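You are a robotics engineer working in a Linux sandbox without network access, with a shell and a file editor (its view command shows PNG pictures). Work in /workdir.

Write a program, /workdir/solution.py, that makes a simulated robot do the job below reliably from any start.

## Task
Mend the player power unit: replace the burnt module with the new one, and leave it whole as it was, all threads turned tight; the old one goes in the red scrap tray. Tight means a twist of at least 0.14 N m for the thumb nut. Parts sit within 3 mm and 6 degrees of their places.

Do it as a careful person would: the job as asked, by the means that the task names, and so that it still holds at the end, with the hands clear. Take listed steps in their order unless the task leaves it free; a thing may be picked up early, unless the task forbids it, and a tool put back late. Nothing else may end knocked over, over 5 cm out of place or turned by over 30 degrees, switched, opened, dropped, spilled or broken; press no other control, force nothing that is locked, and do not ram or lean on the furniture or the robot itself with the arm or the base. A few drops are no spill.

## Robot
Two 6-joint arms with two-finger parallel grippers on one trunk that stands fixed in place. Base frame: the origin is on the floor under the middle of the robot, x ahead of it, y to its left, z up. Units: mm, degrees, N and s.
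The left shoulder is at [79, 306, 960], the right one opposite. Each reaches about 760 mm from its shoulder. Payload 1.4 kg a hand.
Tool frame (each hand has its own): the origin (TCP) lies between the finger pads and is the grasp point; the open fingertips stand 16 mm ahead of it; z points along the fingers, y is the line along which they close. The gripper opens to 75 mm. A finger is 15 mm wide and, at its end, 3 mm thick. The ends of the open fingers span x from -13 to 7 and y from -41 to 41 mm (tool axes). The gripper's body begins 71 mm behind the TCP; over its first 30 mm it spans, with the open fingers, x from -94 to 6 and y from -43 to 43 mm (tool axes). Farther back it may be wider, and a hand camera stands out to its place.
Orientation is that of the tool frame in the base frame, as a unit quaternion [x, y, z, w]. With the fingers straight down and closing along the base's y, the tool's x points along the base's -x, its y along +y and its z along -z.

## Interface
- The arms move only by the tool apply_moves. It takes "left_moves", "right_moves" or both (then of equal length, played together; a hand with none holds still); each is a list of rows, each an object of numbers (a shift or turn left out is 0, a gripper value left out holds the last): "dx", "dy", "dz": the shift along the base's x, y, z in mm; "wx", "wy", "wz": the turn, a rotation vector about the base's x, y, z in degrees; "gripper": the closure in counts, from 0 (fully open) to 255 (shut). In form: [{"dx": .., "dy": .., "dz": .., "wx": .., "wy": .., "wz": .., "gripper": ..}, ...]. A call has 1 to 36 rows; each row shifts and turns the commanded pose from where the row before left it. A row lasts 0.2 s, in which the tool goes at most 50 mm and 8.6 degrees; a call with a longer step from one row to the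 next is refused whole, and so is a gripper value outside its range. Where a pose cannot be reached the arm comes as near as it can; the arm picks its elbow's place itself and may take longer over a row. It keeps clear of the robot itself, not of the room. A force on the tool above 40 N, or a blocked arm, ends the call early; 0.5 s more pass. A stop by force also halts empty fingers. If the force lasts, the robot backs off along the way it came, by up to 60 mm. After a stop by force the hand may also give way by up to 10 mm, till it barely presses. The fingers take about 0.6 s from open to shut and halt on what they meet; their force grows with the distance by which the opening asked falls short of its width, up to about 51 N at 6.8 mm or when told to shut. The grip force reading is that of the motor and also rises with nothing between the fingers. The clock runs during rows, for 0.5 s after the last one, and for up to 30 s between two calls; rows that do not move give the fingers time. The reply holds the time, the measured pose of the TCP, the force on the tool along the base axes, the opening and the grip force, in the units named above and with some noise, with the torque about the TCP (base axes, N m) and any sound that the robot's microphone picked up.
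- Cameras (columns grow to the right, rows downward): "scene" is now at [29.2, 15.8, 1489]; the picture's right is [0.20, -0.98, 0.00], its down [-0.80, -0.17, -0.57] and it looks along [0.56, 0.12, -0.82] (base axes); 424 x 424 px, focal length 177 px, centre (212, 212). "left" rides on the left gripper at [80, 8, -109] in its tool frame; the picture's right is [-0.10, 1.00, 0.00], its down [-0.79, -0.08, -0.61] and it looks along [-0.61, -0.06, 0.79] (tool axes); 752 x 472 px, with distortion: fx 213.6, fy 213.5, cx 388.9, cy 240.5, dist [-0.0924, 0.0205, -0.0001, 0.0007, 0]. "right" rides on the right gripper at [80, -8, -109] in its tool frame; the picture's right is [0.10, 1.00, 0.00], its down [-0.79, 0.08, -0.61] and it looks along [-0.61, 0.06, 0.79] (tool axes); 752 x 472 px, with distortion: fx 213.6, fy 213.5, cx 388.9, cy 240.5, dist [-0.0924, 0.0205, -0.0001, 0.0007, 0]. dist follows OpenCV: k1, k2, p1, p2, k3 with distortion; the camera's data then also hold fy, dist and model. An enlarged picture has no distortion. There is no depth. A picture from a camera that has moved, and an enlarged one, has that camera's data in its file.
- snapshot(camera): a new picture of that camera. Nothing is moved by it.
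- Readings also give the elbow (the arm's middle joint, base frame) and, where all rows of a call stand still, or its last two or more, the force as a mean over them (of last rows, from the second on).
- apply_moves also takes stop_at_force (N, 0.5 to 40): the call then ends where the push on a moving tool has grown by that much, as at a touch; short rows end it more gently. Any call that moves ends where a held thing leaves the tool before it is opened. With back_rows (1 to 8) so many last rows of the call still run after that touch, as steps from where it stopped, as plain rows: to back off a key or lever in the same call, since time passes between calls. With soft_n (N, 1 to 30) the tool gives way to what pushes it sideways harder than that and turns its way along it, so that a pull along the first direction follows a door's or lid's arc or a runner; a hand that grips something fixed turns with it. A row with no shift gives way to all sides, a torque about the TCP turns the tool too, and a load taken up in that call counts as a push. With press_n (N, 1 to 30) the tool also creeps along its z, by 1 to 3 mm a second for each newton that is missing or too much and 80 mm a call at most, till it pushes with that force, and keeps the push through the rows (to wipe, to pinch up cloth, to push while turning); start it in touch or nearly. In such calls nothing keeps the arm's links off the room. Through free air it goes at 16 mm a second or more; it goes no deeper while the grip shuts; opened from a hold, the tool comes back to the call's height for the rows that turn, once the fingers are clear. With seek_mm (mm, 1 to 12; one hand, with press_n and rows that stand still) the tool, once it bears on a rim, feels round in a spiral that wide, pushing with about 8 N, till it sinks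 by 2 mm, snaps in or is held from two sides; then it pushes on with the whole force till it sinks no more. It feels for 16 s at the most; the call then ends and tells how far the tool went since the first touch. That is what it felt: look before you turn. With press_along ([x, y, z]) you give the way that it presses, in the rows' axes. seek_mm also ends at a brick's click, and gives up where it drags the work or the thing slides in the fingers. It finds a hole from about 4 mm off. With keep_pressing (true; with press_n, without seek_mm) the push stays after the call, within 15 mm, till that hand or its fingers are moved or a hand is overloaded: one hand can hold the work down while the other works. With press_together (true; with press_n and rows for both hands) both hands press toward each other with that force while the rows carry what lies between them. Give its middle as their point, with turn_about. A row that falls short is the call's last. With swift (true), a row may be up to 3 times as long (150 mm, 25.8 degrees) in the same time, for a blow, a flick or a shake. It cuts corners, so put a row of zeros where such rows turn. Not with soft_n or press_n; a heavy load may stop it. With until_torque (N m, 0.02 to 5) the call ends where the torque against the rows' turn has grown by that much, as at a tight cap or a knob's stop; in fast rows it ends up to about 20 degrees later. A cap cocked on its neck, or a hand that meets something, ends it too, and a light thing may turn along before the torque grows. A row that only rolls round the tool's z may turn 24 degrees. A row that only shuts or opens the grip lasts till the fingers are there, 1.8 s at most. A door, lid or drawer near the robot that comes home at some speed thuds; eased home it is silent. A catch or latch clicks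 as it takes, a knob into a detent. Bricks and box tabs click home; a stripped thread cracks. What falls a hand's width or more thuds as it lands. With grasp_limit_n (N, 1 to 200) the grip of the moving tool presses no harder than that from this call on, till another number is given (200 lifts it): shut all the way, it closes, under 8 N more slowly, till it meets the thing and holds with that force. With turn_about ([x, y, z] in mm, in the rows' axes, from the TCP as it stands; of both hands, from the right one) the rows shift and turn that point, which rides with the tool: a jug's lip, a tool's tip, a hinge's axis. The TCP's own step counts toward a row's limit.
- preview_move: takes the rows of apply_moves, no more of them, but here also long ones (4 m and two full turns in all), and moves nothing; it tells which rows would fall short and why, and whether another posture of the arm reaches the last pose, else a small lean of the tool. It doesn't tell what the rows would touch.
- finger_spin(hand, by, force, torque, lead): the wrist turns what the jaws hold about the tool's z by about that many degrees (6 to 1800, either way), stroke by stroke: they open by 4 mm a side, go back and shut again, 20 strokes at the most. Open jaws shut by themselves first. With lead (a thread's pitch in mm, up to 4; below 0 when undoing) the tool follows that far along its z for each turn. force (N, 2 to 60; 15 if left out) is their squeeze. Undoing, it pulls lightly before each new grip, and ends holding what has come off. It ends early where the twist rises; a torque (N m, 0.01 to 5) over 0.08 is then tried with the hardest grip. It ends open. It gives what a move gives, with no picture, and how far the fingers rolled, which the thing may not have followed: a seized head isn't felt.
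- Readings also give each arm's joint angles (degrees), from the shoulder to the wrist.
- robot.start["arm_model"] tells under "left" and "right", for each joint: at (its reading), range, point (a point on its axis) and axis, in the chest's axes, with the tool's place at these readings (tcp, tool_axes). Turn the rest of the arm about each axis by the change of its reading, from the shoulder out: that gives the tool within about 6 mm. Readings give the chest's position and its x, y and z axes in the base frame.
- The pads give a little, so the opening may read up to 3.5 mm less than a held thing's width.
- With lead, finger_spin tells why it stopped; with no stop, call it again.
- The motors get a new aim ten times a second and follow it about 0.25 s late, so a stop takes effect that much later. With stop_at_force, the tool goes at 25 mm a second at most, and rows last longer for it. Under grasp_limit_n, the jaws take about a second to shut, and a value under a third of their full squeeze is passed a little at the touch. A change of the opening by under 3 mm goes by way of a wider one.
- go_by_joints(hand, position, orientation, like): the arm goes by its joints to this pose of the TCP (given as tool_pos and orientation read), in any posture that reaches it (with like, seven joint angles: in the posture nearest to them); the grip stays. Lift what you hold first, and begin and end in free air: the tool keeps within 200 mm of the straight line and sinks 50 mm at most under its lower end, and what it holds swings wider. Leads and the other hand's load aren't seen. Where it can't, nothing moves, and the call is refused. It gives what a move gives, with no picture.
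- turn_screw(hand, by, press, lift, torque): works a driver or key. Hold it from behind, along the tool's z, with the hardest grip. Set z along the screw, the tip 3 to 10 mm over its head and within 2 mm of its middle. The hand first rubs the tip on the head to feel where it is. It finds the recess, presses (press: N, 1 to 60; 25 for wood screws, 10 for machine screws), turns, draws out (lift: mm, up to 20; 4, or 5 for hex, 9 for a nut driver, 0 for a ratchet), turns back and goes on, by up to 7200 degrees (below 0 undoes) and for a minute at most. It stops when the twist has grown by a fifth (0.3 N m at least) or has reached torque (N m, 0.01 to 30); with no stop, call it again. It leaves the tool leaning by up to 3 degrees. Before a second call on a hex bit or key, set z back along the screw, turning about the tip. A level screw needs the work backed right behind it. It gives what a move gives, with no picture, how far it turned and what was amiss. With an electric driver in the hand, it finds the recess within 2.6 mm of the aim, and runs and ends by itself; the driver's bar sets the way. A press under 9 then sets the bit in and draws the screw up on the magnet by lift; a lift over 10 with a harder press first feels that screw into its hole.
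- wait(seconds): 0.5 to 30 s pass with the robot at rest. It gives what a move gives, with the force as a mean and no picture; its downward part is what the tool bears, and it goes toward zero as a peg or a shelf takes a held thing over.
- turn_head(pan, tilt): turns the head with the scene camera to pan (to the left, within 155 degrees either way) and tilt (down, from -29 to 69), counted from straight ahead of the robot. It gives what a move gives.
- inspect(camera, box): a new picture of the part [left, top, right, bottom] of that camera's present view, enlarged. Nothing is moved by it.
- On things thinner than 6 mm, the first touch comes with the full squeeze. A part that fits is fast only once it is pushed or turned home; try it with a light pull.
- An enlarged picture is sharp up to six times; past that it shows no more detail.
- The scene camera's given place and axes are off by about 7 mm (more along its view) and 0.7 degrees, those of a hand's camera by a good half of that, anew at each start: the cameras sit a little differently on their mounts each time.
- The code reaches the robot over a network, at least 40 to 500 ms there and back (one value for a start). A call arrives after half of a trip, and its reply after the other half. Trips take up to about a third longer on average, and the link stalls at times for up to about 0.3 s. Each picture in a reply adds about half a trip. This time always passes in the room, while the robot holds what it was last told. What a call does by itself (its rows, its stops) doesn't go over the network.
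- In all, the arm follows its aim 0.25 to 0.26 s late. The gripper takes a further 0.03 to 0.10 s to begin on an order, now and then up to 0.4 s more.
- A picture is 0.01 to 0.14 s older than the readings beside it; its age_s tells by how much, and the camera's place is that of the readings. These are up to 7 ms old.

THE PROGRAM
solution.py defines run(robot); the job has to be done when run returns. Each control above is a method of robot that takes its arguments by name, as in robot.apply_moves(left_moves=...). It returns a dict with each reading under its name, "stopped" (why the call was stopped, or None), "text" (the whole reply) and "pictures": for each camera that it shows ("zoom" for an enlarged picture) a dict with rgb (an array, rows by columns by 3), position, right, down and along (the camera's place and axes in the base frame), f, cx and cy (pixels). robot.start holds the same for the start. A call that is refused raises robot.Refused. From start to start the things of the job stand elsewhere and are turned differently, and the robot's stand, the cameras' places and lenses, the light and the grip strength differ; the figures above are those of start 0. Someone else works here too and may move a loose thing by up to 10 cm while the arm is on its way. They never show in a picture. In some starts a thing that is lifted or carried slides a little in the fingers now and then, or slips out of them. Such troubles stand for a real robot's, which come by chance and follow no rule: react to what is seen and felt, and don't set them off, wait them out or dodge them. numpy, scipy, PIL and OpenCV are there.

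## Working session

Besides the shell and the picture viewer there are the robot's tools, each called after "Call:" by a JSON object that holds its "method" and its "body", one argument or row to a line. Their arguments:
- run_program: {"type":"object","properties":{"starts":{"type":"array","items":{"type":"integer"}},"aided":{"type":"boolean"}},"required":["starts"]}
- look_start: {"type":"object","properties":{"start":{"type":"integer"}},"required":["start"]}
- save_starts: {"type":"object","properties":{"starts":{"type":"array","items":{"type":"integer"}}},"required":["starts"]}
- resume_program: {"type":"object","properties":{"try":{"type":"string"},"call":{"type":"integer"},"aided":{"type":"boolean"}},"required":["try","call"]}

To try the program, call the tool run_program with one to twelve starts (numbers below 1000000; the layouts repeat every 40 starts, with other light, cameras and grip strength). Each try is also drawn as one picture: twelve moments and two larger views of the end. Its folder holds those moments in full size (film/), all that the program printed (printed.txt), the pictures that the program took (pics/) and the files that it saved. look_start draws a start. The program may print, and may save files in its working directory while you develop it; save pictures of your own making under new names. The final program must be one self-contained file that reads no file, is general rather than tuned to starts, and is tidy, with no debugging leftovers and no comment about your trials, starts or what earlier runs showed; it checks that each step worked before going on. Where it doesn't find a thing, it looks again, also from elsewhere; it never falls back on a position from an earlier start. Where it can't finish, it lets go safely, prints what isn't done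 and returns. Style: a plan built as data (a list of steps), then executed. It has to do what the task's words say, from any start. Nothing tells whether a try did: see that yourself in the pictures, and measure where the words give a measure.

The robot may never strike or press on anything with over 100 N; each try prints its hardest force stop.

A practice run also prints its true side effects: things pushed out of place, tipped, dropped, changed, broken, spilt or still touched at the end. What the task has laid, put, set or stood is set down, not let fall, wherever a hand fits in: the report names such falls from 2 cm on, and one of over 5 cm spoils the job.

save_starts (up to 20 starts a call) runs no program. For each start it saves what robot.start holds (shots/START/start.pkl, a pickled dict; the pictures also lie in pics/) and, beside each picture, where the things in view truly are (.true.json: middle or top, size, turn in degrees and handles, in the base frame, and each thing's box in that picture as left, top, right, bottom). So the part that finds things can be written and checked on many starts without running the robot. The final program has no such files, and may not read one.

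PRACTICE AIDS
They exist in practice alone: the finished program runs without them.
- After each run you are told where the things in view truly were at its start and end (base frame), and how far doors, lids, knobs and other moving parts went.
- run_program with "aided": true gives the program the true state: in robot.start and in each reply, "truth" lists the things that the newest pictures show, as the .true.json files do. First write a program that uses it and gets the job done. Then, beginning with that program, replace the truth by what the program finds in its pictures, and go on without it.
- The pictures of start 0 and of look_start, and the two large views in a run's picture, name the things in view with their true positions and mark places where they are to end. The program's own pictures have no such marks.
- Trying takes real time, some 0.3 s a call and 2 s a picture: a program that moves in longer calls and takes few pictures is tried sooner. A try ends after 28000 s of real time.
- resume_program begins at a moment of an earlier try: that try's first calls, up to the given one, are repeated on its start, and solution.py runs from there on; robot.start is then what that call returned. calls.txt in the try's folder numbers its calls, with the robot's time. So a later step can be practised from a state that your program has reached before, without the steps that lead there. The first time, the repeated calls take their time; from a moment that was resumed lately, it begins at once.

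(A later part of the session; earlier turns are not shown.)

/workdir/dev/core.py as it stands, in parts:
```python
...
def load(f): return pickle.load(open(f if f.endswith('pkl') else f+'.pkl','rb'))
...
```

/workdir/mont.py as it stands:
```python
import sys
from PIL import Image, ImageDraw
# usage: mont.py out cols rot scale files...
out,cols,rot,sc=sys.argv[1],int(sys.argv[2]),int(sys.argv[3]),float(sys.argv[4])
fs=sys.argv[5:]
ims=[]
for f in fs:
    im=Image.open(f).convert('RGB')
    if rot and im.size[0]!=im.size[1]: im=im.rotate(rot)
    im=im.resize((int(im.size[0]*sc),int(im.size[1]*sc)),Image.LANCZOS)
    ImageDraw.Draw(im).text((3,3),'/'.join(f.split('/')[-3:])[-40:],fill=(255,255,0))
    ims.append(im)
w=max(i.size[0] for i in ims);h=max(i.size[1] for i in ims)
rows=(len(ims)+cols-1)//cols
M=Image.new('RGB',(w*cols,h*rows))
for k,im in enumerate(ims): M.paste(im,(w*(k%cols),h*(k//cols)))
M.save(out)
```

View /workdir/v.png

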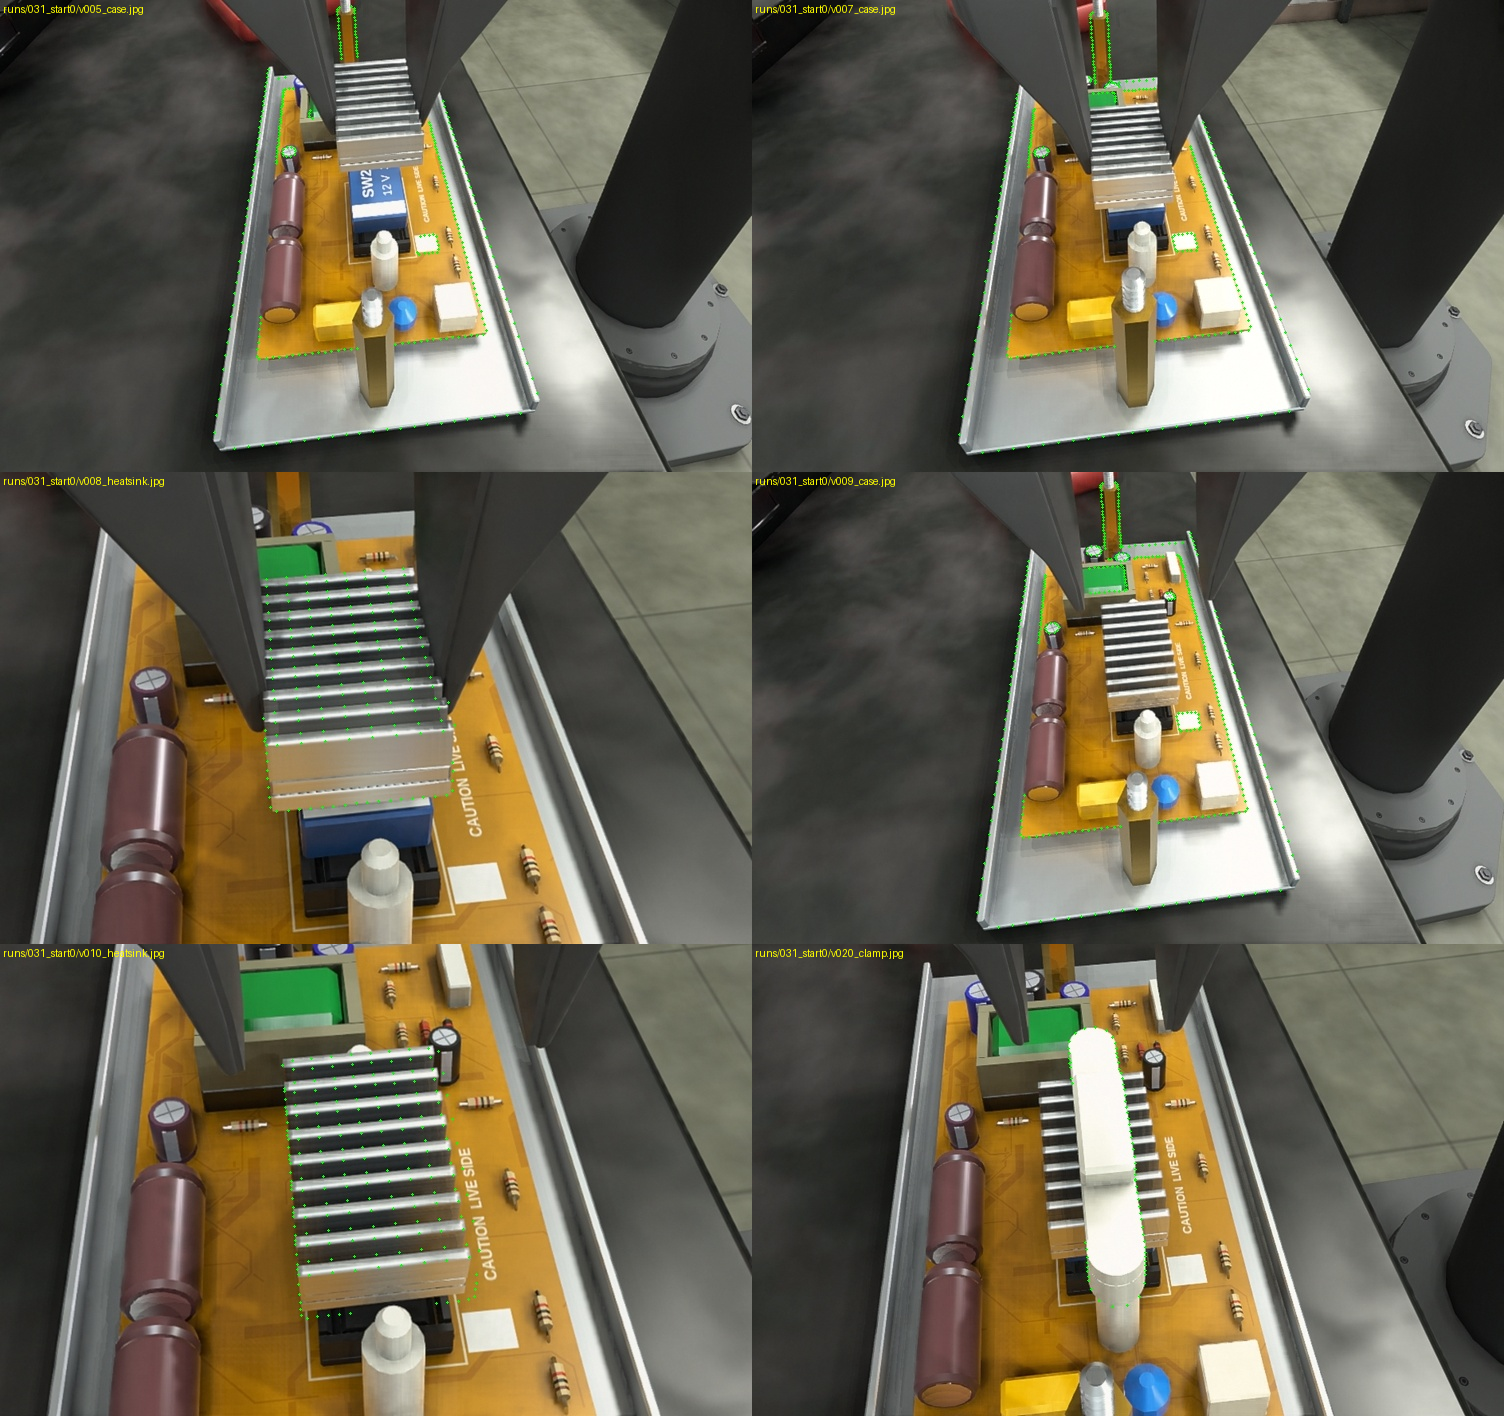

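```bash
cd /workdir; cat > dev/t29.py <<'E'
import sys; sys.path.insert(0,'/workdir/dev')
from core import *
for f in sorted(glob.glob('runs/030_start0/v*.pkl'))+sorted(glob.glob('runs/031_start0/v0[012]*.pkl')):
    d=load(f); out=[]
    for t in d['truth'] or []:
        if any(n in t['name'] for n in ('new','sink')) and 'clamp' not in t['name']: out.append((t['name'][:8],t['centre'],t.get('yaw'),t.get('tilt'),t.get('foot_top_z')))
    print(f[5:],out)
E
python3 dev/t29.py; tail -30 runs/030_start0/log.txt | cut -c1-200; ls runs/030_start0
```

```text
030_start0/v001_find_newmodule.pkl [('heat sin', [562.0, 369.0, 756.0], 8.0, 0, [750.0, 763.0]), ('new modu', [504.0, -46.0, 757.0], 55.0, 0, [750.0, 764.0])]
030_start0/v002_find_newmodule.pkl [('heat sin', [562.0, 369.0, 756.0], 8.0, 0, [750.0, 763.0]), ('new modu', [504.0, -46.0, 757.0], 55.0, 0, [750.0, 764.0])]
030_start0/v003_newmodule.pkl [('heat sin', [562.0, 369.0, 756.0], 8.0, 0, [750.0, 763.0]), ('new modu', [504.0, -46.0, 757.0], 55.0, 0, [750.0, 764.0])]
030_start0/v004_newmodule.pkl [('heat sin', [562.0, 369.0, 756.0], 8.0, 0, [750.0, 763.0]), ('new modu', [504.0, -46.0, 757.0], 55.0, 0, [750.0, 764.0])]
030_start0/v005_newmodule.pkl [('heat sin', [562.0, 369.0, 756.0], 8.0, 0, [750.0, 763.0]), ('new modu', [504.0, -46.0, 757.0], 55.0, 0, [750.0, 764.0])]
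030_start0/v006_newmodule.pkl [('heat sin', [562.0, 369.0, 756.0], 8.0, 0, [750.0, 763.0]), ('new modu', [500.0, -49.0, 764.0], 77.0, 3, [756.0, 771.0])]
030_start0/v007_newmodule.pkl [('heat sin', [562.0, 369.0, 756.0], 8.0, 0, [750.0, 763.0]), ('new modu', [447.0, -12.0, 777.0], -63.0, 3, [769.0, 784.0])]
030_start0/v008_newmodule.pkl [('heat sin', [562.0, 369.0, 756.0], 8.0, 0, [750.0, 763.0]), ('new modu', [445.0, -12.0, 757.0], -64.0, 0, [750.0, 764.0])]
030_start0/v009_newmodule.pkl [('heat sin', [562.0, 369.0, 756.0], 8.0, 0, [750.0, 763.0]), ('new modu', [445.0, -12.0, 757.0], -64.0, 0, [750.0, 764.0])]
030_start0/v010_newmodule.pkl [('heat sin', [562.0, 369.0, 756.0], 8.0, 0, [750.0, 763.0]), ('new modu', [445.0, -12.0, 757.0], -64.0, 0, [750.0, 764.0])]
030_start0/v011_newmodule.pkl [('heat sin', [562.0, 369.0, 756.0], 8.0, 0, [750.0, 763.0]), ('new modu', [444.0, -9.0, 767.0], -64.0, 1, [759.0, 774.0])]
030_start0/v012_newmodule.pkl [('heat sin', [562.0, 369.0, 756.0], 8.0, 0, [750.0, 763.0]), ('new modu', [444.0, -9.0, 767.0], -64.0, 1, [759.0, 774.0])]
030_start0/v013_case.pkl [('heat sin', [562.0, 369.0, 756.0], 8.0, 0, [750.0, 763.0]), ('new modu', [461.0, 257.0, 814.0], -94.0, 1, [807.0, 822.0])]
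030_start0/v014_newmodule.pkl [('heat sin', [562.0, 369.0, 756.0], 8.0, 0, [750.0, 763.0]), ('new modu', [461.0, 257.0, 814.0], -94.0, 1, [807.0, 822.0])]
030_start0/v015_case.pkl [('heat sin', [562.0, 369.0, 756.0], 8.0, 0, [750.0, 763.0]), ('new modu', [460.0, 258.0, 783.0], -93.0, 1, [776.0, 790.0])]
030_start0/v016_newmodule.pkl [('heat sin', [562.0, 369.0, 756.0], 8.0, 0, [750.0, 763.0]), ('new modu', [460.0, 258.0, 783.0], -93.0, 1, [776.0, 790.0])]
030_start0/v017_case.pkl [('heat sin', [562.0, 369.0, 756.0], 8.0, 0, [750.0, 763.0]), ('new modu', [460.0, 258.0, 771.0], -93.0, 0, [764.0, 778.0])]
030_start0/v018_newmodule.pkl [('heat sin', [562.0, 369.0, 756.0], 8.0, 0, [750.0, 763.0]), ('new modu', [460.0, 258.0, 771.0], -93.0, 0, [764.0, 778.0])]
031_start0/v001_heatsink.pkl [('heat sin', [562.0, 369.0, 756.0], 8.0, 0, [750.0, 763.0]), ('new modu', [460.0, 254.0, 773.0], -92.0, 8, [764.0, 782.0])]
031_start0/v002_heatsink.pkl [('heat sin', [562.0, 369.0, 756.0], 8.0, 0, [750.0, 763.0]), ('new modu', [460.0, 254.0, 773.0], -92.0, 8, [764.0, 782.0])]
031_start0/v003_heatsink.pkl [('heat sin', [560.0, 370.0, 769.0], 9.0, 1, [762.0, 776.0]), ('new modu', [460.0, 254.0, 773.0], -92.0, 8, [764.0, 782.0])]
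031_start0/v004_heatsink.pkl [('heat sin', [560.0, 370.0, 769.0], 9.0, 1, [762.0, 776.0]), ('new modu', [460.0, 254.0, 773.0], -92.0, 8, [764.0, 782.0])]
031_start0/v005_case.pkl [('heat sin', [460.0, 260.0, 818.0], -93.0, 0, [811.0, 825.0]), ('new modu', [460.0, 254.0, 773.0], -92.0, 8, [764.0, 782.0])]
031_start0/v006_heatsink.pkl [('heat sin', [460.0, 260.0, 818.0], -93.0, 0, [811.0, 825.0]), ('new modu', [460.0, 254.0, 773.0], -92.0, 8, [764.0, 782.0])]
031_start0/v007_case.pkl [('heat sin', [461.0, 257.0, 793.0], -93.0, 1, [786.0, 800.0]), ('new modu', [460.0, 254.0, 773.0], -92.0, 8, [764.0, 782.0])]
031_start0/v008_heatsink.pkl [('heat sin', [461.0, 257.0, 793.0], -93.0, 1, [786.0, 800.0]), ('new modu', [460.0, 254.0, 773.0], -92.0, 8, [764.0, 782.0])]
031_start0/v009_case.pkl [('heat sin', [461.0, 256.0, 784.0], -92.0, 12, [774.0, 794.0]), ('new modu', [460.0, 254.0, 773.0], -92.0, 9, [764.0, 782.0])]
031_start0/v010_heatsink.pkl [('heat sin', [461.0, 256.0, 784.0], -92.0, 12, [774.0, 794.0]), ('new modu', [460.0, 254.0, 773.0], -92.0, 9, [764.0, 782.0])]
031_start0/v011_clamp.pkl [('heat sin', [461.0, 256.0, 784.0], -92.0, 12, [774.0, 794.0]), ('new modu', [460.0, 254.0, 773.0], -92.0, 9, [764.0, 782.0])]
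031_start0/v012_clamp.pkl [('heat sin', [461.0, 256.0, 784.0], -92.0, 12, [774.0, 794.0]), ('new modu', [460.0, 254.0, 773.0], -92.0, 9, [764.0, 782.0])]
031_start0/v013_clamp.pkl [('heat sin', [461.0, 256.0, 784.0], -92.0, 12, [774.0, 794.0]), ('new modu', [460.0, 254.0, 773.0], -92.0, 9, [764.0, 782.0])]
031_start0/v014_clamp.pkl [('heat sin', [461.0, 256.0, 784.0], -92.0, 12, [774.0, 794.0]), ('new modu', [460.0, 254.0, 773.0], -92.0, 9, [764.0, 782.0])]
031_start0/v015_case.pkl [('heat sin', [461.0, 256.0, 784.0], -92.0, 12, [774.0, 794.0]), ('new modu', [460.0, 254.0, 773.0], -92.0, 9, [764.0, 782.0])]
031_start0/v016_clamp.pkl [('heat sin', [461.0, 256.0, 784.0], -92.0, 12, [774.0, 794.0]), ('new modu', [460.0, 254.0, 773.0], -92.0, 9, [764.0, 782.0])]
031_start0/v017_case.pkl [('heat sin', [461.0, 256.0, 784.0], -92.0, 12, [774.0, 794.0]), ('new modu', [460.0, 254.0, 773.0], -92.0, 9, [764.0, 782.0])]
031_start0/v018_clamp.pkl [('heat sin', [461.0, 256.0, 784.0], -92.0, 12, [774.0, 794.0]), ('new modu', [460.0, 254.0, 773.0], -92.0, 9, [764.0, 782.0])]
031_start0/v019_case.pkl [('heat sin', [461.0, 257.0, 784.0], -92.0, 6, [775.0, 792.0]), ('new modu', [461.0, 256.0, 773.0], -92.0, 6, [764.0, 782.0])]
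031_start0/v020_clamp.pkl [('heat sin', [461.0, 257.0, 784.0], -92.0, 6, [775.0, 792.0]), ('new modu', [461.0, 256.0, 773.0], -92.0, 6, [764.0, 782.0])]
031_start0/v021_cover.pkl [('heat sin', [461.0, 257.0, 784.0], -92.0, 6, [775.0, 792.0]), ('new modu', [461.0, 256.0, 773.0], -92.0, 6, [764.0, 782.0])]
031_start0/v022_cover.pkl [('heat sin', [461.0, 257.0, 784.0], -92.0, 6, [775.0, 792.0]), ('new modu', [461.0, 256.0, 773.0], -92.0, 6, [764.0, 782.0])]
031_start0/v023_cover.pkl [('heat sin', [461.0, 257.0, 784.0], -92.0, 6, [775.0, 792.0]), ('new modu', [461.0, 256.0, 773.0], -92.0, 6, [764.0, 782.0])]
031_start0/v024_cover.pkl [('heat sin', [461.0, 257.0, 784.0], -92.0, 6, [775.0, 792.0]), ('new modu', [461.0, 256.0, 773.0], -92.0, 6, [764.0, 782.0])]
031_start0/v025_case.pkl [('heat sin', [461.0, 257.0, 784.0], -92.0, 6, [775.0, 792.0]), ('new modu', [461.0, 256.0, 773.0], -92.0, 6, [764.0, 782.0])]
031_start0/v026_cover.pkl [('heat sin', [461.0, 257.0, 784.0], -92.0, 6, [775.0, 792.0]), ('new modu', [461.0, 256.0, 773.0], -92.0, 6, [764.0, 782.0])]
031_start0/v027_case.pkl [('heat sin', [461.0, 257.0, 784.0], -92.0, 6, [775.0, 792.0]), ('new modu', [461.0, 256.0, 773.0], -92.0, 6, [764.0, 782.0])]
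031_start0/v028_case.pkl [('heat sin', [461.0, 257.0, 784.0], -92.0, 6, [775.0, 792.0]), ('new modu', [461.0, 256.0, 773.0], -92.0, 6, [764.0, 782.0])]
031_start0/v029_case.pkl [('heat sin', [461.0, 257.0, 784.0], -92.0, 6, [775.0, 792.0]), ('new modu', [461.0, 256.0, 773.0], -92.0, 6, [764.0, 782.0])]
583.5 #317 l settle<offer U [-21.5  -4.7  30.2] F [0.2, 0.0, -0.4] op 18.9   
584.6 #318 l settle<offer U [-19.   -5.4  30.1] F [1.0, -0.7, 0.3] op 18.9   
585.6 #319 l settle<offer U [-20.5  -6.5  30.3] F [-0.2, 0.1, 0.0] op 18.9   
586.6 #320 l settle<offer U [-21.   -5.   29.6] F [0.2, -0.1, -0.1] op 18.9   
===== offered 586.6 #320 [-0.32  0.55  5.18]
587.8 #321 l sink U [-21.2  -5.2  26.6] F [-0.5, 0.3, 0.5] op 18.9   
1.0110269835308827 [-0.52  0.4   2.17]
589.0 #322 l sink U [-21.5  -5.2  25.8] F [-1.1, 0.2, 2.5] op 18.9   
4.217471424457813 [-0.85  0.42  1.37]
590.4 #323 l push U [-21.5  -5.6  25.1] F [0.9, 0.5, 2.0] op 18.9 lead -4.8  ['heard: snap']
2 [-0.86 -0.01  0.66]
591.9 #324 l push U [-21.   -5.7  25. ] F [-0.2, 0.8, 3.7] op 18.9 lead -7.1  
3 [-0.34 -0.09  0.56]
593.3 #325 l push U [-20.5  -5.8  24.7] F [0.2, 0.6, 4.9] op 18.9 lead -9.4  
4 [ 0.07 -0.27  0.26]
594.7 #326 l push U [-20.5  -6.3  24.5] F [-1.0, -0.3, 4.1] op 18.9 lead -14.0  
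6 [ 0.07 -0.7   0.05]
596.1 #327 l push U [-20.4  -6.   24.4] F [0.4, 1.3, 7.9] op 18.9 lead -18.6  
8 [ 0.18 -0.46 -0.04]
597.6 #328 l push U [-20.6  -6.6  24.1] F [-0.7, 0.9, 9.0] op 18.9 lead -23.1  
10 [-0.01 -1.04 -0.34]
599.1 #329 l push U [-20.8  -6.6  23.9] F [0.8, 0.6, 12.2] op 18.9 lead -29.6  
13 [-0.17 -1.05 -0.53]
600.5 #330 l push U [-20.9  -5.8  25.4] F [0.1, 0.3, -0.4] op 18.9 lead -1.2  
601.7 #331 l grip<let_go U [-21.2  -5.7  25.3] F [0.4, -0.3, -0.5] op 33.9 lead -2.7  
603.3 #332 l shift<let_go U [-20.1  -5.6  60.8] F [0.7, 0.6, -0.7] op 33.9   
603.3 #333 v017_case l sc 0.85 n 334 d [0.3 0.5 1.3] [ 0.2 -0.  -0. ] 0.2s
603.3 #334 v018_newmodule l sc 0.97 n 95 d [-0.8 -0.4 -0.4] [-0.6 -0.4 -0.2] 0.3s
True [-1.11 -0.54  0.67] [ 0.05 -0.07 -0.41]
===== in 603.3 #334
calls.txt
film
film.png
log.txt
pics
printed.txt
solution.py
state_got.pkl
state_in.pkl
state_offered.pkl
v001_find_newmodule.jpg
v001_find_newmodule.pkl
v002_find_newmodule.jpg
v002_find_newmodule.pkl
v003_newmodule.jpg
v003_newmodule.pkl
v004_newmodule.jpg
v004_newmodule.pkl
v005_newmodule.jpg
v005_newmodule.pkl
v006_newmodule.jpg
v006_newmodule.pkl
v007_newmodule.jpg
v007_newmodule.pkl
v008_newmodule.jpg
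v008_newmodule.pkl
v009_newmodule.jpg
v009_newmodule.pkl
v010_newmodule.jpg
v010_newmodule.pkl
v011_newmodule.jpg
v011_newmodule.pkl
v012_newmodule.jpg
v012_newmodule.pkl
v013_case.jpg
v013_case.pkl
v014_newmodule.jpg
v014_newmodule.pkl
v015_case.jpg
v015_case.pkl
v016_newmodule.jpg
v016_newmodule.pkl
v017_case.jpg
v017_case.pkl
v018_newmodule.jpg
v018_newmodule.pkl
```

```bash
cd /workdir; tail -5 runs/030_start0/calls.txt | cut -c1-200; echo; sed -n '325,340p' runs/031_start0/calls.txt | cut -c1-200; wc -l runs/03[01]_start0/calls.txt; cat runs/031_start0/printed.txt | head; ls runs/031_start0/film runs/030_start0/film; ls runs/030_start0/pics | tail -4
```

```text
330 600.5 s apply_moves
331 601.7 s apply_moves
332 603.3 s apply_moves
333 603.6 s inspect
334 604.3 s inspect

325 592.6 s apply_moves
326 593.8 s apply_moves
327 595.2 s apply_moves
328 596.7 s apply_moves
329 598.1 s apply_moves
330 599.5 s apply_moves
331 600.7 s apply_moves
332 602.3 s apply_moves
333 602.6 s inspect
334 603.3 s inspect
335 608.7 s apply_moves
336 609.0 s inspect
337 613.2 s apply_moves
338 613.5 s inspect
339 617.6 s apply_moves
340 618.6 s apply_moves
  334 runs/030_start0/calls.txt
  415 runs/031_start0/calls.txt
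  749 total
    power unit case [465.0, 238.0, 780.0] -93.0 0 [750.0, 811.0] 
    heat sink [461.0, 256.0, 784.0] -92.0 12 [774.0, 794.0] 
    heat sink clamp [525.0, 404.0, 759.0] 12.0 0 [750.0, 768.0] 
    power unit case [465.0, 238.0, 780.0] -93.0 0 [750.0, 811.0] 
    heat sink clamp [460.0, 258.0, 792.0] -93.0 3 [781.0, 803.0] 
runs/030_start0/film:
00_402s.png
01_425s.png
02_425s.png
03_448s.png
04_474s.png
05_502s.png
06_502s.png
07_530s.png
08_563s.png
09_593s.png
10_593s.png
11_605s.png

runs/031_start0/film:
00_506s.png
01_534s.png
02_534s.png
03_565s.png
04_595s.png
05_595s.png
06_629s.png
07_629s.png
08_663s.png
09_698s.png
10_698s.png
11_729s.png
379_zoom.json
379_zoom.png
380_zoom.json
380_zoom.png
```

```bash
cd /workdir; diff <(cat runs/030_start0/calls.txt) <(head -334 runs/031_start0/calls.txt) | head -20; python3 mont.py v.png 2 0 1.0 runs/031_start0/film/04_595s.png runs/030_start0/film/09_593s.png runs/031_start0/film/05_595s.png runs/030_start0/film/10_593s.png
```

```text
285,334c285,334
< 285 530.6 s apply_moves
< 286 531.6 s apply_moves
< 287 531.9 s inspect
< 288 534.4 s apply_moves
< 289 536.1 s apply_moves
< 290 537.3 s apply_moves
< 291 537.6 s inspect
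< 292 542.0 s apply_moves
< 293 542.3 s inspect
< 294 543.9 s apply_moves
< 295 545.1 s apply_moves
< 296 546.5 s apply_moves
< 297 547.9 s apply_moves
< 298 549.1 s apply_moves
< 299 550.7 s apply_moves
< 300 551.0 s inspect
< 301 557.2 s apply_moves
< 302 562.4 s apply_moves
< 303 562.6 s inspect
```

```bash
cd /workdir; python3 mont.py v.png 2 0 1.0 runs/031_start0/v025_case.jpg runs/031_start0/v026_cover.jpg runs/031_start0/v027_case.jpg runs/031_start0/v018_clamp.jpg; grep -h "nut" runs/027_start0/log.txt | grep " sc " | cut -c1-120 | head -40
```

```text
 47.3 #33 v014_leftnut l sc 1.00 n 66 d [-0.5  0.3  0.9] [-0.2 -0.1 -0. ] 0.1s
 71.1 #43 v016_leftnut l sc 0.97 n 66 d [-0.3  0.2  0.6] [-0.1 -0.  -0. ] 0.1s
 92.9 #52 v018_leftnut l sc 0.98 n 66 d [-0.5  0.1  0.1] [ 0.1 -0.  -0. ] 0.1s
114.1 #60 v020_leftnut l sc 0.98 n 66 d [ 0.2 -0.   0.7] [-0.2  0.2 -0. ] 0.1s
128.8 #66 v022_leftnut l sc 1.00 n 66 d [-0.3  0.4 -0.5] [ 0.  -0.1 -0.1] 0.1s
136.7 #70 v024_leftnut l sc 0.98 n 66 d [-0.3  0.1 -0.7] [ 0.  0. -0.] 0.1s
146.7 #76 v026_leftnut l sc 1.00 n 66 d [-0.2  0.4 -0.2] [-0.2  0.1 -0.1] 0.1s
153.2 #81 v027_leftnut l sc 0.95 n 43 d [-0.9 -0.7 -0.2] [ 2.  -0.5  0.1] 0.0s
157.1 #83 v028_leftnut l sc 1.00 n 42 d [-0.7  0.1  0.6] [-1.   0.4  0.3] 0.0s
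164.3 #89 v029_leftnut l sc 0.98 n 66 d [-2.  -0.4  2. ] [-0.2  0.1  0.3] 0.8s
174.0 #96 v033_rightnut l sc 0.98 n 66 d [-0.8  0.4  0.9] [-0.2 -0.4  0.1] 0.1s
196.4 #105 v035_rightnut l sc 1.00 n 66 d [-0.6  0.6  0.4] [-0.1 -0.3  0.1] 0.0s
218.6 #114 v037_rightnut l sc 1.00 n 66 d [-0.5  0.4  0.3] [-0.2 -0.2  0.1] 0.1s
239.9 #122 v039_rightnut l sc 1.00 n 66 d [-0.3  0.3  0.2] [-0.1 -0.1  0.1] 0.0s
255.6 #129 v041_rightnut l sc 1.00 n 66 d [-0.1  0.2  0.3] [-0.1 -0.   0. ] 0.0s
263.4 #133 v043_rightnut l sc 1.00 n 66 d [-0.2  0.6 -0.6] [-0.3 -0.   0.1] 0.0s
270.9 #137 v045_rightnut l sc 1.00 n 66 d [ 0.5  1.3 -0.3] [-0.3  0.2  0.3] 0.1s
279.5 #144 v046_rightnut l sc 1.00 n 40 d [-1.2 -0.4 -0.6] [ 1.9 -1.3 -0.1] 0.0s
284.5 #146 v047_rightnut l sc 1.00 n 40 d [-0.2  0.8 -0.2] [-0.5  2.2  0. ] 0.0s
291.5 #152 v048_rightnut l sc 0.97 n 66 d [-1.4  1.2  1. ] [ 0.1  0.3 -1.2] 1.0s
```

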